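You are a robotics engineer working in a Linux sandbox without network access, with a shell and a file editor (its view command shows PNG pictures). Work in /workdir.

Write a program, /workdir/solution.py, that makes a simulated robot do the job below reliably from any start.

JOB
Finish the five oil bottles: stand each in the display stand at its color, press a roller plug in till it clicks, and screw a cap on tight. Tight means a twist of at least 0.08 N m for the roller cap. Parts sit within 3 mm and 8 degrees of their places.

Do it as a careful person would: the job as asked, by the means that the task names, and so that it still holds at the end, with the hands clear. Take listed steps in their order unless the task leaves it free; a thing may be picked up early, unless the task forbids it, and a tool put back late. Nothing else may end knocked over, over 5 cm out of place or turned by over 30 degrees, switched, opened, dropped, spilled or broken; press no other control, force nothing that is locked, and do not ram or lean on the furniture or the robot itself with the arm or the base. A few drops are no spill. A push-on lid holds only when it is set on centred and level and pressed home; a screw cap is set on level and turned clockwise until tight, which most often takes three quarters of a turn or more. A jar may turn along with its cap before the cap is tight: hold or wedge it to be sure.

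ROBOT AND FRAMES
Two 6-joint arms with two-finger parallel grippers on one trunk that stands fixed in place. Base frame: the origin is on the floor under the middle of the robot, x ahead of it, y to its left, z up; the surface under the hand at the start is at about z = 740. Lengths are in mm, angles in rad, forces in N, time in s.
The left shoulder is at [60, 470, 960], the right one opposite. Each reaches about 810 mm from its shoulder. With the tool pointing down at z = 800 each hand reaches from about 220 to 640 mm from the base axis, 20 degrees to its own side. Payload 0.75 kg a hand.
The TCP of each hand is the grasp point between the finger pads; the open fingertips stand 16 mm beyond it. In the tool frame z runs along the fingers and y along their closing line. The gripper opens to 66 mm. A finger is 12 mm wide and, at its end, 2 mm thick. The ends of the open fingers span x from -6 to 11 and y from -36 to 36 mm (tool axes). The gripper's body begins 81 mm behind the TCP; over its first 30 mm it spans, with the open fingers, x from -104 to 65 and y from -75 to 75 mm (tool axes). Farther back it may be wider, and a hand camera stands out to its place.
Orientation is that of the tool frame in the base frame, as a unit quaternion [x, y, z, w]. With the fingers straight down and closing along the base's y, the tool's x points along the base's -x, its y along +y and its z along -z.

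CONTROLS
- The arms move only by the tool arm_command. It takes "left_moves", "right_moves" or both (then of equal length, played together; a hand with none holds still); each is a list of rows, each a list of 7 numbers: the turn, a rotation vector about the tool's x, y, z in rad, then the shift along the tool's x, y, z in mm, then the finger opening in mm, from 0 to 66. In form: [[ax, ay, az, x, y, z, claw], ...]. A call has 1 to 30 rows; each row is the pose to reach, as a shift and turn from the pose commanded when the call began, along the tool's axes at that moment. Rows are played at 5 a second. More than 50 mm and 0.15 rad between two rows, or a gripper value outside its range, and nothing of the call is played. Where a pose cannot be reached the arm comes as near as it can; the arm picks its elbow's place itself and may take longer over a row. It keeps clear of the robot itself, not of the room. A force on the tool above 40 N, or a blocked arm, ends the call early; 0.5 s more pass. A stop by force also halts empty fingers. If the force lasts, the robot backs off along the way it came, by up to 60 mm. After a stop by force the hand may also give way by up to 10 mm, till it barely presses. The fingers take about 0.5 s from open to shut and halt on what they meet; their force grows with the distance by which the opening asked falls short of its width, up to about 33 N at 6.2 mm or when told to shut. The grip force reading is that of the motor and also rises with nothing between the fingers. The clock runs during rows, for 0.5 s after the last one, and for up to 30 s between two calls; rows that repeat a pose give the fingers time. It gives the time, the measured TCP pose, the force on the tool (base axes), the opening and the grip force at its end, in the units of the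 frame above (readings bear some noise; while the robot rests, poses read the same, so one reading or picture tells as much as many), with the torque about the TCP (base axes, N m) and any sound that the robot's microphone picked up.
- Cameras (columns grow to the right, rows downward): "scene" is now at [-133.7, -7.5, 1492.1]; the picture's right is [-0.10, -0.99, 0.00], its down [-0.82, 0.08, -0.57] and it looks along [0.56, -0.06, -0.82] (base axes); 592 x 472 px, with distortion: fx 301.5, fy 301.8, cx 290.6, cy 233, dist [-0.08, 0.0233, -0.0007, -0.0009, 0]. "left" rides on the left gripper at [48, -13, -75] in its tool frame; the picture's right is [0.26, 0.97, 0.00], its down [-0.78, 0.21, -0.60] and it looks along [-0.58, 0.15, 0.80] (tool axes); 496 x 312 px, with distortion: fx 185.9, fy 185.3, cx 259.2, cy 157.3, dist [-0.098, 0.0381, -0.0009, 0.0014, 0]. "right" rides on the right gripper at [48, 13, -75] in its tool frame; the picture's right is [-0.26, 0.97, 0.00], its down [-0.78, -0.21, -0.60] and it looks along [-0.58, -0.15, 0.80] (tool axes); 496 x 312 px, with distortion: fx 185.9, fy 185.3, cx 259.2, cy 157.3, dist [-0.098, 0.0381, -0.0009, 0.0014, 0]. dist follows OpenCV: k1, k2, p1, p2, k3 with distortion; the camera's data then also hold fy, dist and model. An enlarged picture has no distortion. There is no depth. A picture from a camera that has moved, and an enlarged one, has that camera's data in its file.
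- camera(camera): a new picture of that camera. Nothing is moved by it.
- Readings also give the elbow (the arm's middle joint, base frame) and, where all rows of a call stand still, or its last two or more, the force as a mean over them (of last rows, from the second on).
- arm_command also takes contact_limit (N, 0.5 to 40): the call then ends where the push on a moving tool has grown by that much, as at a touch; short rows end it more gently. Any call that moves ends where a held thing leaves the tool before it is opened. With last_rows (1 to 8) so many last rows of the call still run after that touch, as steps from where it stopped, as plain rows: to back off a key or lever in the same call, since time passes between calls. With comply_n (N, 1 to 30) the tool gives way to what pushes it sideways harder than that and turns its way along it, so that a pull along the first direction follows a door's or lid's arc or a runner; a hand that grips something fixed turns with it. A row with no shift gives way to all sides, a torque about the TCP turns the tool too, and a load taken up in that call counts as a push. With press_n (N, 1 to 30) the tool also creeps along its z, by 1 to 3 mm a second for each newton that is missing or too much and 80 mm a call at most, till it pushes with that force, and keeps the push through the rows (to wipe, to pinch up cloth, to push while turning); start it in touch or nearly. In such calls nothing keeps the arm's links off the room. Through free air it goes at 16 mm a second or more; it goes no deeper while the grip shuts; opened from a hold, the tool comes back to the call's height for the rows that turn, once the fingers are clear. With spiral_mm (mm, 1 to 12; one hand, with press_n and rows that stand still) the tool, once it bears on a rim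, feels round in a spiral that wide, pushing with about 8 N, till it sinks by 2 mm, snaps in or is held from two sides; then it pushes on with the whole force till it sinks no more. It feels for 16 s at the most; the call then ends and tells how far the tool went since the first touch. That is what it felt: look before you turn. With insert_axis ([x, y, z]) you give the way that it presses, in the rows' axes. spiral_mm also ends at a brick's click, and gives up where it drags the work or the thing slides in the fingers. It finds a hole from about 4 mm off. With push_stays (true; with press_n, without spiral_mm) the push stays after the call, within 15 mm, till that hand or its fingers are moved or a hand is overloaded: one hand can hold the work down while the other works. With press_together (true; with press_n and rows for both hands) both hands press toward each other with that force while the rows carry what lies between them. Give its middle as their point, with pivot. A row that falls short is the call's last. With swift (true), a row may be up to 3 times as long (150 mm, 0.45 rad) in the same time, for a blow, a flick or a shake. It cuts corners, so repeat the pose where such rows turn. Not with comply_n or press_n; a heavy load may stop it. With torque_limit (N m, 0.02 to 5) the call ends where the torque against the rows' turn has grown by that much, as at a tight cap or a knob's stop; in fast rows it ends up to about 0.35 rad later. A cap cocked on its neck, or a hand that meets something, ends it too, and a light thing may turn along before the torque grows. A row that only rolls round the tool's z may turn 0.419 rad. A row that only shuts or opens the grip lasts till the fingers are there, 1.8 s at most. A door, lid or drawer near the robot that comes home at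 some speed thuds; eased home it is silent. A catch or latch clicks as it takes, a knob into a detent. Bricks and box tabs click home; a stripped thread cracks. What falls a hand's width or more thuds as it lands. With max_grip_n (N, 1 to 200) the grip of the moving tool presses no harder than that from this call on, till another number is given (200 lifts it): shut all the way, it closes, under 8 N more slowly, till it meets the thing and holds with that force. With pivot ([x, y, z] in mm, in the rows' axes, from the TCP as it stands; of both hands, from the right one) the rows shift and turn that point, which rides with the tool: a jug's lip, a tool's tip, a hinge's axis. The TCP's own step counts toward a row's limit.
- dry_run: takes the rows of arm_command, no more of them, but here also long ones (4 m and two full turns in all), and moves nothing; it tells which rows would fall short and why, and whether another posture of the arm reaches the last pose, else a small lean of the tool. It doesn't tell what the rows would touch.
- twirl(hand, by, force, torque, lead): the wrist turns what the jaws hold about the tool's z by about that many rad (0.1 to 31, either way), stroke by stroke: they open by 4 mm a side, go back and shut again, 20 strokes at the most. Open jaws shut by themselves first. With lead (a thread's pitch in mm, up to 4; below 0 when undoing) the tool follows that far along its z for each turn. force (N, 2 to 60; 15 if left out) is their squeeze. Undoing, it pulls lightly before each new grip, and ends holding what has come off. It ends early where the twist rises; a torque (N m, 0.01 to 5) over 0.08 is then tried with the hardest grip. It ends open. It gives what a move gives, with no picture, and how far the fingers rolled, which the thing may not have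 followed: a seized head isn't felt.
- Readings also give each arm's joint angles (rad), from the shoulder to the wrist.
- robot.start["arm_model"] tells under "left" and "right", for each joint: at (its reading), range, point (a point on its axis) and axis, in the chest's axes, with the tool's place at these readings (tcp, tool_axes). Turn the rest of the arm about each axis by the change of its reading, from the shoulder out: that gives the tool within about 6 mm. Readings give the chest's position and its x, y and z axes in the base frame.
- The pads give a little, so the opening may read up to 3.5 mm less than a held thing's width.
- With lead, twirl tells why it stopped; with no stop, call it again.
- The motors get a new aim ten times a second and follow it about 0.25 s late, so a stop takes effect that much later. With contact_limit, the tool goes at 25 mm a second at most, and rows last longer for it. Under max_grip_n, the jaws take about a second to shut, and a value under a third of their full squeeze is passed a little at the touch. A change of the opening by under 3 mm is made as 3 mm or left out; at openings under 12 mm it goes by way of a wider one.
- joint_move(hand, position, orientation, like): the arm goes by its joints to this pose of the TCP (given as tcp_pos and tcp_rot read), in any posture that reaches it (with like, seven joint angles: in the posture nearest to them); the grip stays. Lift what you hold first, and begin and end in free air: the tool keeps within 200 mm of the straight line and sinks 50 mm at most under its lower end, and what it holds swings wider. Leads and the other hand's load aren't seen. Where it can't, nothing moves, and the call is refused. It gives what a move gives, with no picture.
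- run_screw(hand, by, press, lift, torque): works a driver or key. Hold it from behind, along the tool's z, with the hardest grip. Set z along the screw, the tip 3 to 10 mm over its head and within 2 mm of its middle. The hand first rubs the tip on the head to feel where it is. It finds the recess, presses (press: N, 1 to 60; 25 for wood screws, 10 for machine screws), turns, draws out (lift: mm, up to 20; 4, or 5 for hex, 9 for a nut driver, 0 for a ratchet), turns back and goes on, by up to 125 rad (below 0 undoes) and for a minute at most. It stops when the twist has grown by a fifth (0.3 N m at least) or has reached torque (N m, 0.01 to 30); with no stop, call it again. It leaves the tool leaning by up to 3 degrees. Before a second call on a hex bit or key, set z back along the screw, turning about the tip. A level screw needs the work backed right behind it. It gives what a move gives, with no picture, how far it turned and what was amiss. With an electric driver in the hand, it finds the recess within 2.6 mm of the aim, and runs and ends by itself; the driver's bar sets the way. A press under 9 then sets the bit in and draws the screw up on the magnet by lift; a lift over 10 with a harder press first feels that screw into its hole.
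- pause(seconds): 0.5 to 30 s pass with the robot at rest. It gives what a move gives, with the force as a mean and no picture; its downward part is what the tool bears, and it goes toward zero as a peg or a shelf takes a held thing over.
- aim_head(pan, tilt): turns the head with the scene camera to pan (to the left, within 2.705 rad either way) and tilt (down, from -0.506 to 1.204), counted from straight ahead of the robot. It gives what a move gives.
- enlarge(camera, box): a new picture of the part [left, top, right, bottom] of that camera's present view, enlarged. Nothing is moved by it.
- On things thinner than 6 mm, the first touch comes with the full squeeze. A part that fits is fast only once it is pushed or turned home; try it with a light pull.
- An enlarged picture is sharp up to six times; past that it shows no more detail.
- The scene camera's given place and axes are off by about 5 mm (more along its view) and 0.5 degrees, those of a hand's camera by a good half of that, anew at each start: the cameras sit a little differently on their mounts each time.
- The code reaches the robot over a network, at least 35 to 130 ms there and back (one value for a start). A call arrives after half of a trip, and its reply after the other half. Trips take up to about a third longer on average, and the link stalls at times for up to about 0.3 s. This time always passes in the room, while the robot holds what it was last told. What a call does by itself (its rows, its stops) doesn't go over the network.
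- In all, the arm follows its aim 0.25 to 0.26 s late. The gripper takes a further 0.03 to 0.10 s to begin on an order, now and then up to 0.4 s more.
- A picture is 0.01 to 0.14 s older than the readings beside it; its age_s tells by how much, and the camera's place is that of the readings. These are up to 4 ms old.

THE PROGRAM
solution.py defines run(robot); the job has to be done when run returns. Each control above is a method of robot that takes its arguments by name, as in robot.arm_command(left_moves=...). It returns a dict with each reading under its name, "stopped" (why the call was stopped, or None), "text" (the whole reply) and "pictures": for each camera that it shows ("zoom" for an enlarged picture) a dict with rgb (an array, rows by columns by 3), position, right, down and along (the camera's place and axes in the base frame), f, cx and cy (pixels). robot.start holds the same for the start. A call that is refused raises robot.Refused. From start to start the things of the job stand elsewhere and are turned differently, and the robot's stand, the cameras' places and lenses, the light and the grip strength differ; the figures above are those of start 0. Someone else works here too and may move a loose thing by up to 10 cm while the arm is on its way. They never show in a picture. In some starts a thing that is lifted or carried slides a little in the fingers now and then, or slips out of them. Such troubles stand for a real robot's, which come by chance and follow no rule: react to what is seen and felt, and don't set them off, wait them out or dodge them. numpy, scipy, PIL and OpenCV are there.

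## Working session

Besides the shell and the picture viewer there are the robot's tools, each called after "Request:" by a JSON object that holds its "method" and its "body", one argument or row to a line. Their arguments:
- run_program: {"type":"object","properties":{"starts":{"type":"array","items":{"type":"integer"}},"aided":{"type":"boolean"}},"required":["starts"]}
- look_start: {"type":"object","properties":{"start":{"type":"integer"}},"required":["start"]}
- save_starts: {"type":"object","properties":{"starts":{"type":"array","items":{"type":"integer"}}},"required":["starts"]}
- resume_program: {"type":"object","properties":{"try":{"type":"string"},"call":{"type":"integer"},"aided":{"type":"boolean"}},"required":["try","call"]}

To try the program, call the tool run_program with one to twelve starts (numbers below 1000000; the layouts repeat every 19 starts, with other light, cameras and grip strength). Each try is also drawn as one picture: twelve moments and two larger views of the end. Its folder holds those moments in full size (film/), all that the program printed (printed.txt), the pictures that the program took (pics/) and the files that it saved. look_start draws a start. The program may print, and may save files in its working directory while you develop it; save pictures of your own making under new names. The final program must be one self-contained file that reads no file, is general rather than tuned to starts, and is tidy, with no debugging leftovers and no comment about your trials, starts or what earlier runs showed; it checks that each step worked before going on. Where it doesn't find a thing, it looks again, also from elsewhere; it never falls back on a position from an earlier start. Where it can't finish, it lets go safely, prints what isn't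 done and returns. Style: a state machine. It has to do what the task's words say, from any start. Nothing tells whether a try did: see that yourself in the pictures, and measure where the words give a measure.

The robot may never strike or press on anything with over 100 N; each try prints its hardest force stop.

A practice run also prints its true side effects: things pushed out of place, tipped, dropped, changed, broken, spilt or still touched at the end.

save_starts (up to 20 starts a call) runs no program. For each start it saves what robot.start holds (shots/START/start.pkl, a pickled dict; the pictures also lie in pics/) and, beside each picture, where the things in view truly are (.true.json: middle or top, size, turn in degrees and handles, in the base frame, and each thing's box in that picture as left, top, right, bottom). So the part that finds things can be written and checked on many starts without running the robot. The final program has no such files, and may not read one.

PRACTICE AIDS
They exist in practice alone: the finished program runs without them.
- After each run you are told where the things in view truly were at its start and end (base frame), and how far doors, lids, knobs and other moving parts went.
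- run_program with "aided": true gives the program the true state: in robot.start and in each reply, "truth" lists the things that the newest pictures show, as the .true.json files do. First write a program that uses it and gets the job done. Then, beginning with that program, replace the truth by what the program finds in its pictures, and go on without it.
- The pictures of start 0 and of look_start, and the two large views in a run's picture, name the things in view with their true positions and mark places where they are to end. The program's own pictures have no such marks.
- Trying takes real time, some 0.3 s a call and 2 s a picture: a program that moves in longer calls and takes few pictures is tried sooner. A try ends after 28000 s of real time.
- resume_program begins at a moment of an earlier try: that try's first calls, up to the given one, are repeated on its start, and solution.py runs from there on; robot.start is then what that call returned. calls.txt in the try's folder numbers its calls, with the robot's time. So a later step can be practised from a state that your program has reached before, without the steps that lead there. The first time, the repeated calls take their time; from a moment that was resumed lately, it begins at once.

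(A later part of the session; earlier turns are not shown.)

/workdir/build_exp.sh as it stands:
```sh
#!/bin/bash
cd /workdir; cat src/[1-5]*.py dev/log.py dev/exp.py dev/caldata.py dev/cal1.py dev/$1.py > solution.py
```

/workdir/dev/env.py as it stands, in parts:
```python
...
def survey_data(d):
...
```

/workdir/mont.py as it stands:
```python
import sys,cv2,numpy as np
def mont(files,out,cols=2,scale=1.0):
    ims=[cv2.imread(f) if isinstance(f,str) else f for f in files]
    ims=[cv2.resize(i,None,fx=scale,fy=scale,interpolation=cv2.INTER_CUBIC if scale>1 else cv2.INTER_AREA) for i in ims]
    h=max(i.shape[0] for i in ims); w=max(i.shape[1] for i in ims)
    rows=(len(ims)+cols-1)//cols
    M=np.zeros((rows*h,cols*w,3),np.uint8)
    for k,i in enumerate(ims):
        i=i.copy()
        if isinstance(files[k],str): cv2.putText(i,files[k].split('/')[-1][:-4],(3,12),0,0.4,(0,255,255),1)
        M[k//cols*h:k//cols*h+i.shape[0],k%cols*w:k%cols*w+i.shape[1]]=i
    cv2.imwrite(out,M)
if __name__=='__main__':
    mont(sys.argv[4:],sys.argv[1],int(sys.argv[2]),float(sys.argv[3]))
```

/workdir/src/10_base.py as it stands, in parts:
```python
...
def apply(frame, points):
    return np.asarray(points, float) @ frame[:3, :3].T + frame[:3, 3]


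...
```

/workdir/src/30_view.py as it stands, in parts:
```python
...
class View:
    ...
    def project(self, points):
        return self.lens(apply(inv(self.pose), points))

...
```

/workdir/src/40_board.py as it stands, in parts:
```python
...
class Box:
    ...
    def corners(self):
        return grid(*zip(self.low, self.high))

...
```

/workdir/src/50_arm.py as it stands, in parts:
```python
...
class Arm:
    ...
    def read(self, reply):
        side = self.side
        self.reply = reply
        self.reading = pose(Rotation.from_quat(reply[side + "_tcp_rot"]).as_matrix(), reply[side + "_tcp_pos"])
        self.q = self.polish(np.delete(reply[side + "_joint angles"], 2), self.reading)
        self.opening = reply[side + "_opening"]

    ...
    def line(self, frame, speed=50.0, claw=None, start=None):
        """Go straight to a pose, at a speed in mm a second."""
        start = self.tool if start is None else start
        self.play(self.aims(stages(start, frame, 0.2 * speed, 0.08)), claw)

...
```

```bash
cd /workdir && cat src/47_find.py src/50_arm.py
```

```text
def hue_gap(a, b):
    return abs((np.subtract(a, b) + 180) % 360 - 180)


def patch_colours(view, bench):
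    """Hue and saturation of the stand's five colour patches."""
    spots = PATCHES[:, None] + grid([-0.5, 0, 0.5], np.linspace(-0.7, 0.7, 7), [0]) * PATCH_HALF
    colours = np.median(view.sample(view.project(apply(bench.stand, spots))), axis=1)
    return cv2.cvtColor(colours[None] / 255, cv2.COLOR_RGB2HSV)[0, :, :2]


def ramp(values, low, high):
    return np.clip((values - low) / (high - low), 0, 1).astype(np.float32)


class Finder:
    """Finds bottles, plugs and caps in one picture by matching their silhouettes to maps of their colours."""

    def __init__(self, view, bench, near):
        self.view, self.bench, self.scale = view, bench, view.scale(near)
        smooth = cv2.GaussianBlur(view.image, (0, 0), max(0.4 * self.scale, 0.6))
        self.hue, self.saturation, self.value = cv2.split(cv2.cvtColor(smooth / 255, cv2.COLOR_RGB2HSV))
        _, green, blue = cv2.split(smooth)
        size = int(40 * self.scale) | 1
        around = cv2.blur(cv2.morphologyEx(green, cv2.MORPH_CLOSE, np.ones((size, size))), (size, size))
        self.light = green / np.maximum(around, 0.6 * np.percentile(green, 90) + 1)
        self.blueness = (blue - green) / (blue + green + 1)
        self.unseen = view.hidden.copy()
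        self.patches = np.zeros_like(view.hidden)
        for patch in PATCHES:
            fill(self.patches, view.project(apply(bench.stand, Box(patch - PATCH_HALF * 1.15, patch + PATCH_HALF * 1.15).corners())), 1)
        self.lines = self.sharp_edges()

    def sharp_edges(self):
        """For eight directions, a map of where an edge runs that is too sharp for a shadow."""
        logs, blur = np.log(self.view.image + 30), max(0.3 * self.scale, 0.7)
        fine, coarse = (np.stack(np.gradient(cv2.GaussianBlur(logs, (0, 0), size), axis=(1, 0)), -1)
                        for size in (blur, 3.5 * blur))
        strength = ramp(norm(fine, axis=(2, 3)) - 1.15 * norm(coarse, axis=(2, 3)), 0.002 / blur, 0.012 / blur)
        direction = unit(doubled(fine).sum(2))
        disc = cv2.getStructuringElement(cv2.MORPH_ELLIPSE, (int(max(1.2 * self.scale, 2)) | 1,) * 2)
        return np.dstack([cv2.GaussianBlur(cv2.dilate(strength * ramp(direction @ wanted, 0.55, 0.85), disc), (0, 0), blur)
                          for wanted in turn(2, np.arange(8) * np.pi / 4)[:, :2, 0]])

    def outlined(self, shape, frame, shifts):
        """The share of a thing's outline that lies on edges, for each shift in the picture."""
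        _, pixels, normals, share = visible_edges(self.view, self.bench, shape, frame, shape.radius / 4)
        if share < 0.3:
            return np.zeros(shifts.shape[:-1])
        bins = np.rint(np.arctan2(normals[:, 1], normals[:, 0]) * 8 / np.pi).astype(int) % 8
        index = np.clip(np.rint(pixels + shifts[..., None, :]), 0, self.view.size - 1).astype(int)
        return self.lines[index[..., 1], index[..., 0], bins].mean(-1) * min(1, 0.4 + 0.75 * share)

    def paint(self, shape, colour):
        """Maps of where a thing's first and second colour show."""
        dark = ramp(self.light, 0.58, 0.36)
        if shape is CAP:
            return np.dstack([dark * ramp(self.saturation * ramp(self.value, 0.05, 0.2), 0.6, 0.45)] * 2)
        if shape is PLUG:
            floor = np.percentile(self.blueness[self.light > 0.5], 30)
            return np.dstack([np.maximum(self.blueness - floor, 0) * ramp(self.light, 0.35, 0.55)
                              * ramp(self.blueness, 0.09, 0.06) * (1 - self.patches)] * 2)
        woody = ramp(hue_gap(colour[0], 40), 50, 25)
        tint = (ramp(hue_gap(self.hue, colour[0]) * (1 + woody), 40, 24) * ramp(self.value, 0.12, 0.2) * ramp(self.light, 0.08, 0.16)
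                * ramp(self.saturation - 0.35 * woody, 0.2, 0.3) * (1 - self.patches))
        return np.dstack([tint, dark * (1 - tint * ramp(self.light, 0.15, 0.25))])

    def seeds(self, shape, paint, wanted):
        """Pixels at which a blob of the paint has about the thing's size, the clearest first."""
        size = 0.55 * shape.radius * self.scale
        blob = cv2.GaussianBlur(paint, (0, 0), size) - cv2.GaussianBlur(paint, (0, 0), 2.5 * size)
        peaks = (blob == cv2.dilate(blob, np.ones((int(4 * size) | 1,) * 2))) & (blob > (0.006 if shape is PLUG else 0.12))
        pixels = np.argwhere(peaks)[np.argsort(-blob[peaks]), ::-1].astype(float)
        if not len(pixels):
            return pixels
        points = self.view.on_plane(pixels, self.bench.board[2, 3] + shape.radius)
        on_table = WORKTOP.distance(apply(inv(self.bench.board), points)) < 15
        return pixels[on_table & (self.view.lookup(self.unseen, pixels) == 0) & wanted(points)]

    def resting(self, shape, pixel, yaw):
        """The frame in which a thing rests with its mark on this pixel; yaw None stands it up."""
        rise = shape.mark if yaw is None else shape.width / 2
        view, bench = self.view, self.bench
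        point = view.on_plane(pixel, bench.floor(view.on_plane(pixel, bench.board[2, 3] + rise)) + rise)
        for frame, block in bench.blocks():
            sunk, above = (view.on_plane(pixel, frame[2, 3] + z + rise) for z in (block.holes[0, 2], block.top))
            if yaw is None and shape is not CAP and norm((apply(frame, block.holes) - sunk)[:, :2], axis=1).min() < 5:
                point = sunk
            elif block.distance(apply(inv(frame), above) - (rise + 3) * UP) < -2 > \
                    block.distance(apply(inv(frame), point) - (rise - 3) * UP) - shape.radius / 2:
                point = above
        rotation = np.eye(3) if yaw is None else turn(2, yaw) @ turn(1, np.pi / 2)
        return pose(rotation, point - shape.mark * rotation[:, 2])

    def precarious(self, thing):
        """Whether a thing would be perched on a block, or a plug balanced on its stem."""
        foot = thing.at(0) if thing.upright else thing.centre - UP * thing.shape.width / 2
        rise = foot[2] - self.bench.floor(foot)
        return rise > 10 or (thing.shape is PLUG and thing.upright and rise < 2)

    def hulls(self, shape, frame):
        """The picture's polygons for the convex pieces of a thing."""
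        points = apply(frame, shape.skin)
        pixels, shown = self.view.project(points), ~self.bench.screens(points, self.view.pose[:3, 3])
        return [pixels[piece & shown] for piece in shape.pieces]

    def fit(self, shape, seed, paint):
        """The resting pose whose silhouette best covers the paint about a seed."""
        cell = self.view.scale(self.resting(shape, seed, 0.0)[:3, 3]) * shape.radius / 10
        half, slack = int(8 * shape.length / shape.radius) + 4, 12
        steps = np.arange(-half - slack, half + slack + 1) * cell
        window = seed + np.dstack(np.meshgrid(steps, steps))
        valid = (self.view.shows(window, 0) & (self.view.lookup(self.unseen, window) == 0)).astype(np.float32)
        seen = self.view.sample(window, paint)
        if shape is PLUG:
            away = norm(window - seed, axis=2) / cell
            low, high = np.percentile(seen[away > 20], 70), np.percentile(seen[away < 8], 70)
            seen = ramp((seen - low) / max(high - low, 0.015), 0.2, 0.75)
        seen = np.clip(seen, 0, 1) * valid[..., None]

        def tally(image, template):
            return cv2.matchTemplate(image, template.astype(np.float32), cv2.TM_CCORR)

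        def trial(yaw, pixel):
            zones = np.zeros((2 * half + 1,) * 2, np.uint8)
            frame = self.resting(shape, pixel, yaw)
            pieces = list(enumerate(self.hulls(shape, frame)))
            for k, hull in pieces[::1 if frame[:3, 2] @ (self.view.pose[:3, 3] - frame[:3, 3]) > shape.mark else -1]:
                fill(zones, (hull - pixel) / cell + half, 1 if k == 1 else 2)
            body = (zones > 0).astype(np.uint8)
            covered = tally(seen, np.dstack([zones == 1, zones == 2]))
            spilt = tally(seen.max(2), cv2.dilate(body, np.ones((7, 7))) - body)
            overlap = covered / (np.maximum(tally(valid, body), 0.8 * body.sum()) + spilt + 10)
            scores = 0.4 * overlap + 0.6 * self.outlined(shape, frame, window[half:-half, half:-half] - pixel)
            if self.precarious(Thing(shape, frame)):
                scores -= 0.08
            return scores.max(), seed + (np.array(cv2.minMaxLoc(scores)[3]) - slack) * cell, yaw

        def best(trials, count):
            return sorted(trials, key=lambda result: -result[0])[:count]

        rough = best([trial(yaw, seed) for yaw in np.arange(0, 180 if shape is CAP else 360, 15) * DEG], 3)
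        trials = [trial(yaw + change, pixel) for _, pixel, yaw in rough for change in np.arange(-5, 6, 5) * DEG]
        score, pixel, yaw = best(trials + [trial(None, trial(None, seed)[1])], 1)[0]
        thing = Thing(shape, self.resting(shape, pixel, yaw))
        thing.score = score
        return thing

    def find(self, shape, colour=None, wanted=lambda points: True):
        paint = self.paint(shape, colour)
        seeds = self.seeds(shape, paint[..., 0], wanted)[:4 if shape is BOTTLE else 10]
        return [self.fit(shape, seed, paint) for seed in seeds]

    def explain(self, thing):
        """Take a thing's pixels out of the search for others."""
        for hull in self.hulls(thing.shape, thing.frame):
            fill(self.unseen, hull, 1)
# -------------------------------------------------------------------- arms

class Trouble(Exception):
    """A step did not work; the state machine decides how to go on."""


class Calibration:
    """Where a hand truly is, learnt from its camera's views of the board.

    The unknowns are six joint offsets, the camera's seat on the hand, the shoulder's
    place and how far each joint bends under weight. What the newest view leaves over
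    is put down to play in the joints and holds until the arm next travels.
    """

    SPREAD = np.r_[np.array([1.5, 1.5, 1.5, 3, 3, 3]) * DEG, [0.3 * DEG] * 3, [2.0] * 3, [5.0] * 3,
                   np.array([0.01, 0.08, 0.25, 0.5, 0.5, 0.01]) * DEG]
    PLAY = np.array([0.08, 0.05, 0.07, 0.25, 0.15, 0.2]) * DEG
    STEPS = SPREAD * 1e-3

    def __init__(self, kinematics, mount):
        self.kin, self.nominal_mount = kinematics, mount
        self.values, self.spread = np.zeros(len(self.SPREAD)), np.diag(self.SPREAD ** 2)
        self.play = np.zeros(6)
        self.sightings = []

    def bend(self, q, values):
        return values[:6] + values[15:] * self.kin.weight(q)

    def mount(self, values=None):
        return self.nominal_mount @ to_pose((self.values if values is None else values)[6:12])

    def tool(self, q, values=None, play=None):
        values = self.values if values is None else values
        play = self.play if play is None else play
        return shifted(self.kin.forward(q + self.bend(q, values) + play), values[12:15])

    def joints(self, frame, like):
        """The joint readings at which the tool truly has this pose."""
        true = self.kin.nearest(shifted(frame, -self.values[12:15]), like + self.values[:6])
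        return true - self.bend(true - self.values[:6], self.values) - self.play

    def linearise(self, q, camera):
        def miss(x):
            return to_twist(inv(camera) @ self.tool(q, x[6:], x[:6]) @ self.mount(x[6:]))

        error, slope = jacobian(miss, np.r_[np.zeros(6), self.values], np.r_[[1e-5] * 6, self.STEPS])
        return error, slope[:, 6:], slope[:, :6] * self.PLAY

    def camera_spread(self, q):
        _, slope, play = self.linearise(q, self.tool(q) @ self.mount())
        return slope @ self.spread @ slope.T + play @ play.T + np.diag([0.001 ** 2] * 3 + [0.2 ** 2] * 3)

    def learn(self, q, camera, information):
        noise = inv(information + np.diag([1.0] * 3 + [1e-4] * 3)) + np.diag([0.0007 ** 2] * 3 + [0.12 ** 2] * 3)
        self.sightings.append({"q": q, "camera": camera, "noise": noise})
        for _ in range(4):
            normal, pull = np.diag(self.SPREAD ** -2.0), self.values / self.SPREAD ** 2
            for seen in self.sightings:
                if "at" not in seen or abs(self.values - seen["at"])[:6].max() > 0.2 * DEG:
                    seen["at"], seen["model"] = self.values, self.linearise(seen["q"], seen["camera"])
                error, slope, play = seen["model"]
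                error = error + slope @ (self.values - seen["at"])
                weight = inv(seen["noise"] + play @ play.T)
                trust = 1 / (1 + error @ weight @ error / 20) if "used" in seen else 1.0
                seen["used"] = True
                normal, pull = normal + trust * slope.T @ weight @ slope, pull + trust * slope.T @ weight @ error
            self.values, self.spread = self.values - np.linalg.solve(normal, pull), inv(normal)
        error, _, play = self.linearise(q, camera)
        self.play = -self.PLAY * (play.T @ np.linalg.solve(noise + play @ play.T, error))


class Arm:
    """One arm, moved by true poses, with its joints' friction and softness allowed for."""

    # A joint rests anywhere between a low and a high lag behind its command (rad, and rad for each N m of weight).
    LOW_LAG = np.array([[-2.5, -3.4, 2.2, -2.8, -2.5, -3.0], [0, 1.15, -1.36, 11, 7, 0]]) / 1000
    HIGH_LAG = np.array([[2.5, 10.8, 3.4, 2.8, 3.0, 3.0], [0, 4.21, 3.16, 11, 7, 0]]) / 1000
    SAG = np.array([0, 2.55, 1.2, 11, 7, 0]) / 1000
    STIFFNESS = np.array([170.0, 200, 400, 75, 140, 20])

    def __init__(self, robot, side):
        self.robot, self.side = robot, side
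        self.kin = Kinematics(robot.start["arm_model"][side], robot.start["chest position"])
        self.read(robot.start)
        self.commanded, self.claw = self.reading, self.opening
        self.cal = Calibration(self.kin, inv(self.reading) @ View(robot.camera(camera=side)["pictures"][side]).given)

    def read(self, reply):
        side = self.side
        self.reply = reply
        self.reading = pose(Rotation.from_quat(reply[side + "_tcp_rot"]).as_matrix(), reply[side + "_tcp_pos"])
        self.q = self.polish(np.delete(reply[side + "_joint angles"], 2), self.reading)
        self.opening = reply[side + "_opening"]

    def polish(self, q, reading):
        """Joint angles near q that agree with the finer pose reading."""
        frame, points, axes = self.kin.chain(q)
        slope = np.c_[axes * 100, np.cross(axes, frame[:3, 3] - points)].T
        error = np.r_[100 * to_twist(reading @ inv(frame))[:3], reading[:3, 3] - frame[:3, 3]]
        return q + np.linalg.solve(slope.T @ slope + 900 * np.eye(6), slope.T @ error)

    @property
    def tool(self):
        return self.cal.tool(self.q)

    def rest(self, q):
        """The command under which the joints stay at q."""
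        return q - self.SAG * self.kin.weight(q)

    def lags(self, q):
        weight = self.kin.weight(q)
        return self.LOW_LAG[0] + self.LOW_LAG[1] * weight, self.HIGH_LAG[0] + self.HIGH_LAG[1] * weight

    def lead(self, q, heading):
        """The command that draws each joint to q from the side given by its heading (-1 to 1)."""
        low, high = self.lags(q)
        rest = self.rest(q)
        return rest + abs(heading) * (q - np.where(heading > 0, low, high) - rest)

    def travel(self, frame, like):
        """Go through free air by the joints."""
        self.cal.play = np.zeros(6)
        q = self.cal.joints(frame, like)
        aim = self.lead(q, np.clip((q - self.q) / 0.01, -1, 1))
        target = self.kin.forward(aim)
        try:
            reply = self.robot.joint_move(hand=self.side, position=target[:3, 3].tolist(),
                                          orientation=Rotation.from_matrix(target[:3, :3]).as_quat().tolist(),
                                          like=np.insert(aim, 2, 0).tolist())
        except self.robot.Refused as refusal:
            raise Trouble(f"a move was refused: {refusal}") from None
        self.finish(reply, target)

    def play(self, aims, claw=None, **options):
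        """Play joint commands as rows."""
        self.claw = self.claw if claw is None else float(claw)
        path = [self.commanded]
        for aim in aims:
            start, end = path[-1], self.kin.forward(aim)
            path.extend(stages(start, end, 45, 0.14))
        for first in range(1, len(path), 30):
            frames = path[first:first + 30]
            rows = [[*to_twist(inv(self.commanded) @ frame).tolist(), self.claw] for frame in frames]
            try:
                reply = self.robot.arm_command(**{self.side + "_moves": rows}, **options)
            except self.robot.Refused as refusal:
                raise Trouble(f"a move was refused: {refusal}") from None
            self.finish(reply, frames[-1])

    def finish(self, reply, target):
        self.read(reply)
        self.commanded = self.reading if reply["stopped"] else target
        if reply["stopped"]:
            raise Trouble(f"the {self.side} arm stopped: {reply['stopped']}")

    def aims(self, frames, hold=3):
        """Joint commands that lead the tool through these poses, each joint ahead by its friction."""
        path = [self.q]
        for frame in frames:
            path.append(self.cal.joints(frame, path[-1]))
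        aims, heading = [], np.zeros(6)
        for before, q in zip(path, path[1:]):
            heading = np.clip(heading + (q - before) / 0.0004, -1, 1)
            aims.append(self.lead(q, heading))
        return aims + aims[-1:] * hold

    def line(self, frame, speed=50.0, claw=None, start=None):
        """Go straight to a pose, at a speed in mm a second."""
        start = self.tool if start is None else start
        self.play(self.aims(stages(start, frame, 0.2 * speed, 0.08)), claw)

    def shift(self, shift, rows=3, claw=None, **options):
        """Move the command without turning it: turns are only followed in coarse steps."""
        self.claw = self.claw if claw is None else float(claw)
        local = np.round(self.commanded[:3, :3].T @ shift, 1)
        reply = self.robot.arm_command(**{self.side + "_moves": [[0, 0, 0, *local.tolist(), self.claw]] * rows}, **options)
        self.finish(reply, self.commanded @ pose(None, local))

    def step(self, frame):
        goal = self.cal.joints(frame, self.q)
        self.play([self.lead(goal, np.clip((goal - self.q) / 0.0008, -1, 1))] * 3)

    def settle(self, frame, within=0.8, tries=4):
        for _ in range(tries):
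            if norm(self.tool[:3, 3] - frame[:3, 3]) < within:
                return
            self.step(frame)

    def fingers(self, opening, **options):
        self.shift(np.zeros(3), 3, opening, **options)

    def picture(self, box=None):
        """A picture from this hand's camera, whole or enlarged, with the best known pose."""
        if box is None:
            view = View(self.robot.camera(camera=self.side)["pictures"][self.side])
        else:
            view = View(self.robot.enlarge(camera=self.side, box=box)["pictures"]["zoom"])
        self.reading = view.given @ inv(self.cal.nominal_mount)
        self.q = self.polish(self.q, self.reading)
        view.pose = self.tool @ self.cal.mount()
        for finger in finger_hulls(self.opening):
            hide(view, apply(self.tool, finger), 0.012 * view.focal[0])
        return view

    def locate(self, board):
        """Measure the hand's pose against the board."""
        view = self.picture()
        spread = self.cal.camera_spread(self.q)
        unsure = np.sqrt(np.trace(spread[:3, :3]))
        guesses = board.guesses(view, min(3 * unsure, 11 * DEG), 60) if unsure > 0.7 * DEG else [view.pose]
        camera, information, matches, share = max((board.fit(view, guess, 4 * spread) for guess in guesses),
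                                                  key=lambda fit: fit[2])
        if matches > 60 and share > 0.5:
            self.cal.learn(self.q, camera, information)
            view.pose = self.tool @ self.cal.mount()
        view.matches, view.share = matches, share
        return view


FINGER_SECTIONS = ((16.0, -3.0, 8.0, 2.0), (-40.0, -21.0, 29.0, 22.0), (-62.0, -29.0, 27.0, 27.0))


def finger_hulls(opening):
    """Points along the edges of the two wedge-shaped fingers, in the tool frame."""
    corners = np.array([[[x, opening / 2 + y, z] for x in (back, front) for y in (0, thick)]
                        for z, back, front, thick in FINGER_SECTIONS])
    points = np.concatenate([np.linspace(a, b, 8).reshape(-1, 3) for a, b in zip(corners, corners[1:])])
    return points, points * [1, -1, 1]


def hide(view, points, margin):
    """Mark what lies behind a convex body as not to be seen."""
    local = apply(inv(view.pose), points)
    local = local[local[:, 2] > 5]
    if len(local) > 2:
        hull = cv2.convexHull(np.clip(view.lens(local), -9000, 9000).astype(np.int32))
        cv2.fillConvexPoly(view.hidden, hull, 1)
        cv2.polylines(view.hidden, [hull], True, 1, max(1, int(2 * margin)))
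```

```bash
cd /workdir && cat dev/exp.py dev/log.py dev/env.py dev/build_exp.sh dev/t_find.py
```

```text
def ori(az,tilt,roll=0):
    return turn(2,az*DEG)@turn(1,np.pi-tilt*DEG)@turn(2,roll*DEG)
def extra(r):
    return ' | '.join(l for l in r['text'].split('\n') if not l.startswith(('left_','right_','chest','head','time_s','left joints','right joints')))
def go(a,T):
    qs,_=a.kin.solve(T); q=qs[np.argmin(abs(qs[:,3]))]; q0=a.q
    zs=[a.kin.forward(q0+(q-q0)*t)[2,3] for t in np.linspace(0,1,9)]
    if min(zs)<min(zs[0],zs[-1])-25:
        for t in (.33,.66):
            m=q0+(q-q0)*t; F=a.kin.forward(m); F[2,3]=max(F[2,3],min(zs[0],zs[-1])); a.travel(F,m)
    a.travel(T,q)
def azim(a,p): return np.degrees(np.arctan2(p[1]-a.kin.shoulder[1],p[0]-a.kin.shoulder[0]))
def park(a): go(a,pose(ori(0,0),[300,-450*a.kin.sense,950]))
def calib(a,board):
    c=board.frame[:3,3]; sg=a.kin.sense
    for dx,dy,z,az,tilt,roll in [(-70,-120,930,0,0,0),(-70,-120,900,0,0,70),(-60,-100,900,0,0,-70),(-80,-60,900,20,20,0),(-90,-60,900,70,25,0),(-100,-200,890,60,15,0),(-60,-40,880,40,35,0)]:
        go(a,pose(ori(az*sg,tilt,roll*sg),[c[0]+dx,c[1]+dy*sg,z])); a.fingers(40); v=a.locate(board)
np.set_printoptions(precision=2,suppress=True,linewidth=220)
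import sys
OUT=open('out.txt','w')
def P(*a): print(*a,file=OUT,flush=True)
def bestaz(a,h,G,pref=0):
    az=azim(a,h)+np.arange(-70,71,5.)
    Ts=np.array([pose(turn(2,x*DEG),h)@G for x in az]); qs,left=a.kin.solve(Ts)
    ok=(abs(qs[:,0,4])>.4)&(left>20)
    return az[np.argmin(np.where(ok,abs(az-azim(a,h)-pref),999))]
def truth(robot,name,near):
    ts=[t for t in robot.camera(camera='scene')['truth'] if name in t['name']]
    return min(ts,key=lambda t:norm(np.subtract(t['centre'],near)))
def press(a,pt,forces,stop='snap'):
    q0=a.q.copy(); p0=apply(a.tool,pt); lev=a.kin.levers(q0+a.cal.values[:6],p0); extra_=np.zeros(6)
    for f in forces:
        tq=lev@(-f*UP)
        a.play([a.lead(q0,np.clip(tq/1.0,-1,1))+tq/a.STIFFNESS+extra_]*4)
        d=apply(a.tool,pt)-p0
        q1=a.cal.joints(shifted(a.cal.tool(q0),[0,0,d[2]]),q0)
        P(f,d,(a.q-q1)*1000,a.reply[a.side+'_mean force'],extra(a.reply))
        extra_+=0.7*(q1-a.q)
        if stop in a.reply['text']: break
    return q1
def state(robot,a,h):
    ts=robot.camera(camera=a.side)['truth']
    P('   ',[(t['name'][:10],t['centre'],t['yaw'],t['tilt']) for t in ts if (norm(np.subtract(t['centre'][:2],h[:2]))<25 and 'plug' not in t['name']) or 'stand' in t['name']])
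def stroke(a,h,ang,f,G,n=12):
    T0=a.tool; pt=apply(inv(G),[0,0,24]); p0=apply(T0,pt)
    frames=[about(p0,turn(2,-ang*DEG*k/n))@T0 for k in range(n+1)]
    path=[a.q]
    for F in frames: path.append(a.cal.joints(F,path[-1]))
    aims=[]; heading=np.zeros(6)
    for b,q in zip(path,path[1:]):
        heading=np.clip(heading+(q-b)/.0004,-1,1)
        aims.append(a.lead(q,heading)+a.kin.levers(q+a.cal.values[:6],p0)@(-f*UP)/a.STIFFNESS)
    a.play(aims[:1]*2+aims+aims[-1:]*2)
    P('stroke',f,apply(a.tool,pt)-p0,(a.q-path[-1])*1000,a.reply[a.side+'_mean force'],a.reply[a.side+'_ft_torque'],extra(a.reply))
    a.play([a.rest(path[-1])]*3)
    return frames
def stroke2(a,ang,f,G,lim,n=14,pre=0):
    T0=a.tool; pt=apply(inv(G),[0,0,24]); p0=apply(T0,pt)
    frames=[about(p0,turn(2,-ang*DEG*k/n))@T0 for k in range(n+1)]
    path=[a.q]
    for F in frames: path.append(a.cal.joints(F,path[-1]))
    path=path[1:]; aims=[]
    for q,dq in zip(path,np.gradient(path,axis=0)):
        aims.append(a.lead(q,np.clip(dq/.0004,-1,1))+a.kin.levers(q+a.cal.values[:6],p0)@(-f*UP)/a.STIFFNESS)
    a.play(aims[:1]*2+aims[1:pre+1]); m0=a.reply[a.side+'_ft_torque']
    try: a.play(aims[pre+1:],torque_limit=lim)
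    except Trouble: pass
    P('f',f,'lim',lim,'turned %.1f'%(to_twist(a.tool@inv(T0))[2]/DEG),apply(a.tool,pt)-p0,m0,a.reply[a.side+'_ft_torque'],a.reply['stopped'])
    a.play([a.rest(a.q)]*2)
def rel(robot,a,h):
    ts=robot.camera(camera=a.side)['truth']
    g=lambda k:min([t for t in ts if k in t['name']] or [dict(centre=[0,0,0],yaw=0,tilt=-1)],key=lambda t:norm(np.subtract(t['centre'][:2],h[:2])))
    b,c,s=g('bottle'),g('cap'),g('stand')
    P('      rel %d bottle %d tilt %d cap %s stand %s %d'%(wrap((c['yaw']-b['yaw'])*DEG)/DEG,b['yaw'],b['tilt'],c['centre'],s['centre'],s['yaw']))
    return np.array(c['centre'])
def wedge(a,h,pt,ang,f,F,al,ex,lim,n=12,sg=1):
    T0=a.tool; p0=apply(T0,pt); r=unit((h-a.kin.shoulder)*[1,1,0]); t=np.cross(UP,r)*a.kin.sense*sg
    ax=np.cross(UP,t); c=np.r_[p0[:2],767]
    W=about(c,Rotation.from_rotvec(ax*al*DEG).as_matrix())@about(p0,Rotation.from_rotvec(ax*ex*DEG).as_matrix())
    frames=[W@about(p0,turn(2,-ang*DEG*k/n))@T0 for k in range(n+1)]
    path=[a.q]
    for X in frames: path.append(a.cal.joints(X,path[-1]))
    path=path[1:]; aims=[]
    for q,dq in zip(path,np.gradient(path,axis=0)):
        tq=a.kin.levers(q+a.cal.values[:6],p0)@(-f*UP+F*t)
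        aims.append(a.lead(q,np.clip(dq/.002+tq/1.0,-1,1))+tq/a.STIFFNESS)
    a.play(aims[:1]*3); m0=a.reply[a.side+'_ft_torque']; d0=apply(a.tool,pt)-p0
    try: a.play(aims[1:],**({'torque_limit':lim} if lim else {}))
    except Trouble: pass
    d1=apply(a.tool,pt)-p0; B=np.array([r,t,UP])
    P('f',f,'F',F,'al',al,ex,'lim',lim,'turned %.1f'%(to_twist(a.tool@inv(T0))[2]/DEG),B@d0,B@d1,'t6 %.2f'%(np.dot(a.reply[a.side+'_ft_torque'],a.reading[:3,2])),'STOP' if a.reply['stopped'] else '',extra(a.reply)[-40:] if 'heard' in a.reply['text'] else '')
    if not lim: rel(a.robot,a,h)
    back=shifted(about(p0,turn(2,to_twist(a.tool@inv(T0))[2]))@T0,[0,0,d1[2]])
    a.play([a.rest(a.cal.joints(back,a.q))]*2)
import pickle, time
class Logged:
    def __init__(self, robot):
        self._r=robot; self.start=robot.start; self.Refused=robot.Refused; self.n=0
        self._f=open('log.pkl','wb'); self._put('start',{},robot.start)
    def _put(self,name,kw,r):
        d={k:v for k,v in r.items() if k!='pictures'}
        d['pictures']={c:{k:v for k,v in p.items() if k!='rgb'} for c,p in r.get('pictures',{}).items()}
        pickle.dump((self.n,name,kw,d),self._f); self._f.flush()
    def note(self,tag,**kw):
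        pickle.dump((self.n,'note:'+tag,kw,{}),self._f); self._f.flush()
    def __getattr__(self,name):
        def call(**kw):
            self.n+=1
            try: r=getattr(self._r,name)(**kw)
            except self.Refused as e:
                self._put(name,kw,{'refused':str(e)}); raise
            self._put(name,kw,r); return r
        return call
import glob,sys,os
sys.path.insert(0,'/workdir'); sys.path.insert(0,'/workdir/dev')
from lib0 import loadlog,loadpic,picmap
from mont import mont
import pickle,json
for f in sorted(glob.glob('/workdir/src/*.py')): exec(compile(open(f).read(),f,'exec'))
np.set_printoptions(precision=2,suppress=True,linewidth=220)
def Tof(r,h): return pose(Rotation.from_quat(r[h+'_tcp_rot']).as_matrix(),r[h+'_tcp_pos'])
def series(d,h='right'):
    lg=loadlog(d); st=lg[0][3]; kin=Kinematics(st['arm_model'][h],st['chest position']); c=Tof(st,h); out=[]
    class A: pass
    a=A(); a.kin=kin
    for n,name,kw,r in lg:
        if 'refused' in r: continue
        if name=='joint_move' and kw['hand']==h: c=pose(Rotation.from_quat(kw['orientation']).as_matrix(),kw['position'])
        elif name=='arm_command' and h+'_moves' in kw: c=c@to_pose(np.array(kw[h+'_moves'][-1]))
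        else: continue
        q=Arm.polish(a,np.delete(r[h+'_joint angles'],2),Tof(r,h))
        if r['stopped']: c=Tof(r,h)
        out.append(dict(n=n,name=name,kw=kw,r=r,c=c,q=q,a=kin.nearest(c,q),T=Tof(r,h)))
    return kin,out
def draw(view,bench,things,im=None,col=(0,255,0),k=1):
    if im is None: im=cv2.resize(view.image[...,::-1].astype(np.uint8),None,fx=k,fy=k,interpolation=cv2.INTER_CUBIC)
    for t in things:
        for p in visible_edges(view,bench,t.shape,t.frame,max(.7,3/k/view.scale(t.centre)))[1]:
            p=np.rint((p+.5)*k-.5).astype(int); im[p[1],p[0]]=col
    return im
def truething(t):
    sh=[s for s in SHAPES if t['name'].endswith(s.name)]
    if not sh: return None
    sh=sh[0]; c=np.array(t['centre'],float)
    o=Thing(sh,lying(sh,c,(t['yaw']+(90 if sh is BOTTLE else -90))*DEG) if t['tilt']>45 else pose(None,c-UP*sh.length/2)); o.name=t['name']; return o
def survey_data(d):
    lg=loadlog(d); T={}
    for n,name,kw,r in lg:
        for t in r.get('truth',[]): T[(t['name'],tuple(np.round(np.array(t['centre'])/8)))]=t
    c=[t['centre'] for t in T.values() if 'board' in t['name']][0]
    things=[x for x in map(truething,T.values()) if x]
    zs=[View(loadpic(d,n)) for n,name,kw,r in lg if name=='enlarge']
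    full=[View(loadpic(d,n)) for n,name,kw,r in lg if name=='camera' and kw['camera']=='scene'][0]
    return Bench(planar(c[0],c[1],0,749)),things,full,zs
exec(open('/workdir/dev/env.py').read())
import time
ims=[]
for s in map(int,sys.argv[1:]):
    b,things,full,zs=survey_data(f'/workdir/runs/028_start{s}')
    S=np.diag([.01]*3+[5.]*3)**2
    g,f=max(((g,b.fit(full,g,S,.1,(4,3,2,2))) for g in b.guesses(full,1.5*DEG,0)),key=lambda x:x[1].matches)
    err=g@to_pose(f.values)@inv(full.given)
    for v in zs: v.pose=err@v.given
    cols=patch_colours(zs[4],b); t0=time.time(); found=[]
    for v in zs:
        v.hide(grid([100,182],[-600,600],[835]),3)
        F=Finder(v,b,v.on_plane(v.size/2,755))
        for sh,c in [(BOTTLE,c) for c in cols]+[(CAP,None),(PLUG,None)]:
            new=F.find(sh,c); found+=new
            pt=F.paint(sh,c)*(1-F.unseen[...,None])
            for x in new:
                x.v,x.p=v,pt
                if x.score>.6 and (c is None or x.score==max(y.score for y in new)): F.explain(x)
    print(s,cols[:,0].round(),'%.0fs'%(time.time()-t0),len(found))
    for sh in SHAPES:
        out=[];used=set()
        for t in things:
            if t.shape is not sh: continue
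            m=[x for x in found if x.shape is sh and norm(x.centre-t.centre)<sh.radius*1.6]; used|=set(map(id,m))
            if not m: out.append('hid' if ROBOT_PLATE.screens(t.at(5),full.pose[:3,3]) else 'MISS%s'%t.centre); continue
            x=max(m,key=lambda x:x.score); a=np.degrees(np.arccos(np.clip(x.axis@t.axis,-1,1)))
            out.append('%.2f/%.1f/%.0f'%(x.score,norm(x.centre-t.centre),min(a,180-a) if sh is CAP else a))
            if (norm(x.centre-t.centre)>4 or 12<a<168):
                p=np.clip(x.v.project(t.centre).astype(int),65,x.v.size-65); sl=np.s_[p[1]*2-130:p[1]*2+130,p[0]*2-130:p[0]*2+130]
                q=cv2.resize((np.dstack([x.p[...,0],x.p[...,1],x.p[...,1]])*(2000 if sh is PLUG else 255)).clip(0,255).astype(np.uint8),None,fx=2,fy=2)
                ims.append(np.vstack([draw(x.v,b,[x],k=2,col=(255,0,0))[sl],q[sl]]))
        fp=sorted([x for x in found if x.shape is sh and id(x) not in used],key=lambda x:-x.score)[:2]
        print('  ',sh.name,*out,'| FP',*['%.2f%s'%(x.score,apply(inv(b.board),x.centre).round()) for x in fp])
if ims: mont(ims[:14],'/tmp/m%s.png'%sys.argv[1],7,.8)cat: dev/build_exp.sh: No such file or directory
```

View /workdir/start0/pics/000_scene.png

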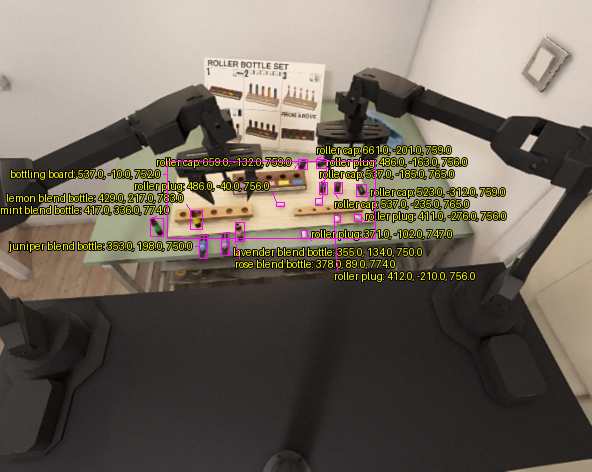

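```bash
cd /workdir && cat dev/e13.py dev/cal1.py dev/e11.py dev/lib0.py build_exp.sh show.sh mont.py; ls runs/028_start40 runs/028_start40/pics | head -40; ls shots
```

```text
def run(robot):
    robot=Logged(robot); L,R=Arm(robot,'left'),Arm(robot,'right')
    park(L); park(R)
    r=robot.camera(camera='scene'); v=View(r['pictures']['scene'])
    c=np.r_[[t for t in r['truth'] if 'board' in t['name']][0]['centre'][:2],749]
    for dx in (-130,90):
        for dy in (290,0,-290):
            u=v.project(c+[dx,dy,10]); robot.enlarge(camera='scene',box=[u[0]-59,u[1]-47,u[0]+59,u[1]+47])
    board=Board(pose(None,c))
    for a in (L,R):
        try: calib(a,board)
        except Trouble as e: P(e)
        park(a); P(a.cal.values[:6]/DEG,len(a.cal.sightings))

def setup(robot):
    L,R=Arm(robot,'left'),Arm(robot,'right')
    for a in (L,R): a.cal.values,a.cal.spread,a.cal.nominal_mount,a.cal.sightings=CAL[a.side]
    return L,R
def tr(robot,key,cam='scene'):
    P([(t['name'][:10],t['centre'],t['yaw'],t['tilt']) for t in robot.camera(camera=cam)['truth'] if any(k in t['name'] for k in key) and (t['centre'][2]>785 or 'stand' in t['name'])])
def mv(a,T,speed=30,settle=False):
    a.line(T,speed)
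    if settle: a.settle(T,.6)
    P('line',a.tool[:3,3]-T[:3,3],a.reply[a.side+'_wrist_force'],extra(a.reply))
def lying(c,yaw,L):
    u=turn(2,(yaw-90)*DEG)[:,0]; return pose(np.c_[-UP,np.cross(u,-UP),u],np.array(c)-u*L/2)
def grasp(th,s,dep): return pose(ori(0,th),[0,0,s])@pose(None,[-2.5,0,-dep])
def nudge(a,d,n=1,claw=None,**o):
    if claw is not None: a.claw=claw
    d=a.commanded[:3,:3].T@np.array(d,float)
    r=a.robot.arm_command(**{a.side+'_moves':[[0,0,0,*(d*(k+1)/n).tolist(),a.claw] for k in range(n)]},**o); a.read(r); a.commanded=a.commanded@pose(None,d)
    return r
def roll(a,ang,f,lim,n=10):
    q0=a.q.copy(); p0=a.tool[:3,3]
    base=a.rest(q0)+a.kin.levers(q0+a.cal.values[:6],p0)@(-f*UP)/a.STIFFNESS
    if f: base=base+a.lead(q0,np.clip(a.kin.levers(q0,p0)@(-f*UP),-1,1))-a.rest(q0)
    d=np.r_[0,0,0,0,0,a.kin.sense*ang*DEG]
    a.play([base]*2); m0=a.reply[a.side+'_ft_torque']
    try: a.play([base+d*(k+1)/n for k in range(n)],**({'torque_limit':lim} if lim else {}))
    except Trouble: pass
    P('f',f,'lim',lim,'turned %.1f'%((a.q-q0)[5]/DEG),a.tool[:3,3]-p0,m0,a.reply[a.side+'_ft_torque'],a.reply[a.side+'_wrist_force'],extra(a.reply))
    a.play([a.rest(np.r_[q0[:5],a.q[5]])]*2)
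def run(robot):
    robot=Logged(robot); L,R=setup(robot); np.set_printoptions(formatter={'float':lambda x:'%4.1f'%x})
    G=grasp(35,23,9)
    h=np.array([497.5,38.3,814]); az=azim(R,h)
    g=pose(turn(2,(az+15)*DEG),h)@G
    go(R,shifted(g,[0,0,50])); R.fingers(31); mv(R,g,30,True); R.fingers(0); g=R.tool; mv(R,shifted(g,[0,0,100]))
    g2=shifted(g,[-1,-141,0]); mv(R,shifted(g2,[0,0,100])); mv(R,shifted(g2,[0,0,26]),30,True); mv(R,shifted(g2,[0,0,1]),15); R.fingers(31); mv(R,shifted(g2,[0,0,50]))
    t=truth(robot,'cap',[497,-103,829]); P(t); h=np.r_[t['centre'][:2],814]
    g=pose(ori(60,0),h+[0,0,26])
    go(R,shifted(g,[0,0,40])); mv(R,g,20,True); P(R.q)
    for f,lims in ((0,(.02,0)),(4,(.02,.04,.08)),(8,(.02,.04,.08)),(12,(.02,.04,.08,.12)),(16,(.02,.04,.08,.12,0))):
      for lim in lims:
        if f: R.fingers(0)
        roll(R,40,f,lim)
        R.fingers(31); state(robot,R,h)
        d=to_twist(R.tool@inv(g))[2]
        R.play(R.aims([about(h,turn(2,d*k/6))@g for k in range(5,-1,-1)]))
import numpy as np, cv2, pickle, json, glob, os
from scipy.spatial.transform import Rotation as Rot
from scipy.ndimage import map_coordinates
def T_(R=None,p=None):
    T=np.eye(4)
    if R is not None: T[:3,:3]=R
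    if p is not None: T[:3,3]=p
    return T
def exp6(v): return T_(Rot.from_rotvec(v[:3]).as_matrix(),v[3:6])
def log6(T): return np.r_[Rot.from_matrix(T[:3,:3]).as_rotvec(),T[:3,3]]
inv=np.linalg.inv
def loadlog(d):
    out=[]
    f=open(glob.glob(d+'/**/log.pkl',recursive=True)[0],'rb')
    while True:
        try: out.append(pickle.load(f))
        except EOFError: return out
import functools
@functools.lru_cache(None)
def picmap(d):
    fs=sorted((f for f in glob.glob(d+'/pics/*.png') if not os.path.basename(f).startswith('000_')),key=lambda f:int(os.path.basename(f).split('_')[0]))
    ns=[n for n,name,kw,r in loadlog(d) if n>0 and r.get('pictures')]
    return dict(zip(ns,fs))
def loadpic(d,n,c=None):
    f=picmap(d)[n]
    p=json.load(open(f[:-4]+'.json')); p['rgb']=cv2.imread(f)[:,:,::-1].copy(); return p
class View:
    def __init__(s,p):
        s.rgb=p['rgb']; s.h,s.w=s.rgb.shape[:2]
        s.f=np.array([p['f'],p.get('fy',p['f'])]); s.c=np.array([p['cx'],p['cy']]); s.dist=p.get('dist')
        R=np.array([p['right'],p['down'],p['along']]).T; u,_,vt=np.linalg.svd(R)
        s.T0=T_(u@vt,p['position']); s.T=s.T0.copy()
        s.img=s.rgb.astype(np.float32)
    def projc(s,Q):
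        z=np.maximum(Q[...,2],1e-3); x=Q[...,0]/z; y=Q[...,1]/z
        if s.dist is not None:
            k1,k2,p1,p2,k3=s.dist; r2=np.minimum(x*x+y*y,9); g=1+r2*(k1+r2*(k2+r2*k3))
            x,y=x*g+2*p1*x*y+p2*(r2+2*x*x),y*g+p1*(r2+2*y*y)+2*p2*x*y
        return np.stack([x,y],-1)*s.f+s.c
    def proj(s,P,T=None):
        T=s.T if T is None else T
        return s.projc((np.asarray(P,float)-T[:3,3])@T[:3,:3])
    def back(s,uv,z):
        d=np.r_[(np.array(uv)-s.c)/s.f,1]; d=s.T[:3,:3]@d; o=s.T[:3,3]; return o+d*(z-o[2])/d[2]
#!/bin/bash
cd /workdir; cat src/[1-5]*.py dev/log.py dev/exp.py dev/caldata.py dev/cal1.py dev/$1.py > solution.py
#!/bin/bash
cd /workdir; d=$(ls -d runs/* | tail -1); cat $d/out.txt; tail -1 $d/calls.txt; python3 mont.py /tmp/m.png ${1:-4} ${2:-0.6} $d/pics/*zoom.png
import sys,cv2,numpy as np
def mont(files,out,cols=2,scale=1.0):
    ims=[cv2.imread(f) if isinstance(f,str) else f for f in files]
    ims=[cv2.resize(i,None,fx=scale,fy=scale,interpolation=cv2.INTER_CUBIC if scale>1 else cv2.INTER_AREA) for i in ims]
    h=max(i.shape[0] for i in ims); w=max(i.shape[1] for i in ims)
    rows=(len(ims)+cols-1)//cols
    M=np.zeros((rows*h,cols*w,3),np.uint8)
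    for k,i in enumerate(ims):
        i=i.copy()
        if isinstance(files[k],str): cv2.putText(i,files[k].split('/')[-1][:-4],(3,12),0,0.4,(0,255,255),1)
        M[k//cols*h:k//cols*h+i.shape[0],k%cols*w:k%cols*w+i.shape[1]]=i
    cv2.imwrite(out,M)
if __name__=='__main__':
    mont(sys.argv[4:],sys.argv[1],int(sys.argv[2]),float(sys.argv[3]))
runs/028_start40:
calls.txt
film
film.png
log.pkl
out.txt
pics
printed.txt
solution.py

runs/028_start40/pics:
000_left.json
000_left.png
000_right.json
000_right.png
000_scene.json
000_scene.png
001_left.json
001_left.png
002_right.json
002_right.png
006_scene.json
006_scene.png
007_zoom.json
007_zoom.png
008_zoom.json
008_zoom.png
009_zoom.json
009_zoom.png
010_zoom.json
010_zoom.png
011_zoom.json
011_zoom.png
012_zoom.json
012_zoom.png
015_left.json
015_left.png
019_left.json
019_left.png
023_left.json
0
1
10
11
12
13
14
15
16
17
18
2
3
4
5
6
7
8
9
```

```bash
cd /workdir && python3 -c "
import json,glob
for s in range(19):
    T={}
    for f in glob.glob(f'shots/{s}/pics/*.true.json'):
        d=json.load(open(f))
        d=d if isinstance(d,list) else d.get('things',d)
        for t in d: T[(t['name'],tuple(round(x/8) for x in t['centre']))]=t
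    b=[t for t in T.values() if 'board' in t['name']][0]['centre']
    def f(k): return ' '.join('%d,%d%s'%(t['centre'][0],t['centre'][1],'L' if t['tilt']>45 else 'S') for t in T.values() if t['name'].endswith(k))
    print(s,'board',round(b[0]),round(b[1]),'| B',f('bottle'),'| P',f('plug'),'| C',f('cap'))
"
```

```text
0 board 537 -10 | B 355,134L 417,336S 378,89S 429,217S 353,198L | P 486,-40L 371,-102L 486,-163L 412,-210L 411,-276L | C 537,-185S 537,-235S 523,-312L 659,-132L 661,-201LTraceback (most recent call last):
  File "<string>", line 9, in <module>
    b=[t for t in T.values() if 'board' in t['name']][0]['centre']
      ~~~~~~~~~~~~~~~~~~~~~~~~~~~~~~~~~~~~~~~~~~~~~~~^^^
IndexError: list index out of range
```

```bash
cd /workdir && python3 -c "
import json,glob
for s in range(19):
    T={}
    for f in glob.glob(f'shots/{s}/pics/*.true.json'):
        d=json.load(open(f))
        d=d if isinstance(d,list) else d.get('things',d)
        for t in d: T[(t['name'],tuple(round(x/8) for x in t['centre']))]=t
    b=[(t['name'],t['centre'],t['yaw']) for t in T.values() if 'board' in t['name'] or 'stand' in t['name']]
    def f(k): return ' '.join('%d,%d%s'%(t['centre'][0],t['centre'][1],'L' if t['tilt']>45 else 'S') for t in T.values() if t['name'].endswith(k))
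    print(s,b[:1],'| B',f('bottle'),'| P',f('plug'),'| C',f('cap'))
print(set(k[0] for k in T)); print(list(T.values())[0])
"; cat runs/028_start40/printed.txt | head -20; ls runs/028_start40/pics | wc -l
```

```text
0 [('bottling board', [537.0, -10.0, 752.0], -90.0)] | B 355,134L 417,336S 378,89S 429,217S 353,198L | P 486,-40L 371,-102L 486,-163L 412,-210L 411,-276L | C 537,-185S 537,-235S 523,-312L 659,-132L 661,-201L
1 [('display stand', [482.0, -10.0, 763.0], -90.0)] | B 308,154S 405,263S 380,6S 331,240S 410,189S | P 370,-64L 397,-116L 327,-191L 406,-210L 352,-345L | C 426,-158L 437,-235S 437,-285S 529,-192L 594,-251L
2 [('display stand', [432.0, -110.0, 763.0], -90.0)] | B 348,19S 230,207S 269,-32S 212,155L 235,93S | P 309,-163L 333,-230L 253,-315L 253,-409L | C 366,-227L 412,-348L 387,-385S 462,-263L 457,-335S
3 [('display stand', [432.0, -60.0, 763.0], -90.0)] | B 265,96S 321,305S 251,17S 273,150S 317,119S | P 340,-135L 271,-178L 302,-240S 302,-330S | C 366,-221L 387,-285S 374,-322L 455,-221L 511,-277L
4 [('display stand', [382.0, -110.0, 763.0], -90.0)] | B 228,36S 253,245L 235,-29S 312,117S 200,100S | P 224,-180L 313,-239L 252,-290S 287,-367L 242,-462L | C 337,-285S 337,-335S 337,-385S 450,-250L 494,-333L
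5 [('bottling board', [387.0, -160.0, 752.0], -90.0)] | B 219,2S 318,179S 286,-127S 230,80S 269,27S | P 279,-216L 229,-235L 266,-365L 268,-464L | C 342,-344L 348,-399L 363,-445L 427,-330L 517,-368L
6 [('bottling board', [487.0, -10.0, 752.0], -90.0)] | B 303,108S 328,215S 432,33S 372,193S 368,141S | P 333,-85L 454,-116L 356,-192L 431,-226L 370,-348L | C 487,-185S 472,-258L 481,-360L 600,-193L 542,-305L
7 [('bottling board', [437.0, -110.0, 752.0], -90.0)] | B 329,29S 332,206S 308,-59S 259,116L 367,69S | P 311,-150L 308,-253L 352,-290S 329,-393L 349,-445L | C 406,-235L 390,-361L 391,-409L 472,-285L 468,-338L
8 [('bottling board', [487.0, -110.0, 752.0], -90.0)] | B 369,2S 373,178S 331,-23S 355,114S 302,77L | P 402,-200S 335,-239L 402,-290S 318,-374L | C 479,-262L 434,-326L 493,-458L 557,-285S 517,-324L
9 [('display stand', [432.0, -60.0, 763.0], -90.0)] | B 278,39S 256,272S 285,-22S 256,169S 350,113S | P 323,-125L 351,-188L 302,-240S 302,-285S 267,-354L | C 386,-208L 414,-270L 371,-367L 520,-194L 512,-312L
10 [('bottling board', [437.0, -10.0, 752.0], -90.0)] | B 367,121S 317,354L 258,19L 327,253S 303,215S | P 328,-30L 324,-76L 301,-190L 352,-235S 352,-280S | C 397,-195L 402,-248L 415,-304L 574,-179L 552,-255L
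11 [('bottling board', [487.0, -60.0, 752.0], -90.0)] | B 306,99L 418,294S 356,6S 372,195S 417,119S | P 315,-157L 362,-219L 402,-240S 370,-260L 349,-302L | C 464,-195L 487,-285S 487,-335S 557,-235S 604,-286L
12 [('bottling board', [487.0, -160.0, 752.0], -90.0)] | B 386,-65S 372,199L 384,-106S 371,121S 451,-11S | P 369,-216L 324,-299L 425,-318L 430,-380L 431,-412L | C 500,-313L 510,-378L 495,-420L 596,-311L 599,-374L
13 [('bottling board', [437.0, -10.0, 752.0], -90.0)] | B 367,121S 376,344L 393,29S 314,249S 283,152S | P 384,-102L 409,-137L 403,-195L 352,-235S 385,-352L | C 437,-185S 437,-235S 437,-285S 540,-182L 633,-312L
14 [('bottling board', [537.0, -60.0, 752.0], -90.0)] | B 423,75S 480,251S 420,-27S 383,151S 424,112S | P 463,-99L 372,-156L 409,-237L 403,-269L 359,-339L | C 537,-235S 498,-283L 525,-414L 607,-235S 599,-274L
15 [('display stand', [432.0, -60.0, 763.0], -90.0)] | B 212,99L 293,289S 235,41S 212,192L 317,119S | P 264,-206L 302,-240S 302,-285S 344,-324L | C 360,-205L 387,-285S 405,-346L 497,-177L 452,-266L
16 [('bottling board', [487.0, -60.0, 752.0], -90.0)] | B 302,24L 411,272S 356,-26S 305,200L 359,87S | P 466,-168L 402,-195S 306,-213L 307,-304L 393,-393L | C 487,-235S 487,-285S 487,-335S 575,-213L 552,-315L
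17 [('bottling board', [437.0, -60.0, 752.0], -90.0)] | B 251,77L 260,182L 419,46S 310,144S 367,119S | P 384,-99L 381,-165L 305,-252L 384,-284L 404,-389L | C 456,-213L 452,-284L 437,-335S 515,-226L 606,-312L
18 [('bottling board', [537.0, -10.0, 752.0], -90.0)] | B 516,106S 499,268S 417,61S 467,217S 370,144S | P 442,-45L 490,-112L 403,-167L 401,-232L 366,-255L | C 537,-185S 563,-227L 537,-285S 672,-190L 663,-252L
{'roller plug', 'lavender blend bottle', 'bottling board', 'mint blend bottle', 'lemon blend bottle', 'juniper blend bottle', 'roller cap', 'rose blend bottle'}
{'name': 'lavender blend bottle', 'centre': [516.0, 106.0, 783.0], 'size': [20.0, 20.0, 69.0], 'yaw': 108.0, 'tilt': 0, 'foot_top_z': [749.0, 818.0], 'box': [219, 138, 233, 168]}
52
```

```bash
cd /workdir && cat > /tmp/a.py <<'E'
exec(open('/workdir/dev/env.py').read())
ims=[]
for s in (40,42,43,45,46,50):
    b,things,full,zs=survey_data(f'/workdir/runs/028_start{s}')
    im=cv2.resize(full.image[...,::-1].astype(np.uint8),None,fx=2,fy=2,interpolation=cv2.INTER_CUBIC)
    for B,c in ((LEAFLET,(0,0,255)),(TOWEL,(255,0,0))):
        P=full.project(apply(b.board,B.corners()))*2
        for i in range(8):
            for k in (1,2,4):
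                if not i&k: cv2.line(im,tuple(P[i].astype(int)),tuple(P[i|k].astype(int)),c,1)
    ims.append(im[60:640,200:950])
mont(ims,'/tmp/m.png',3,.75)
E
python3 /tmp/a.py
```

```text
(no output)
```

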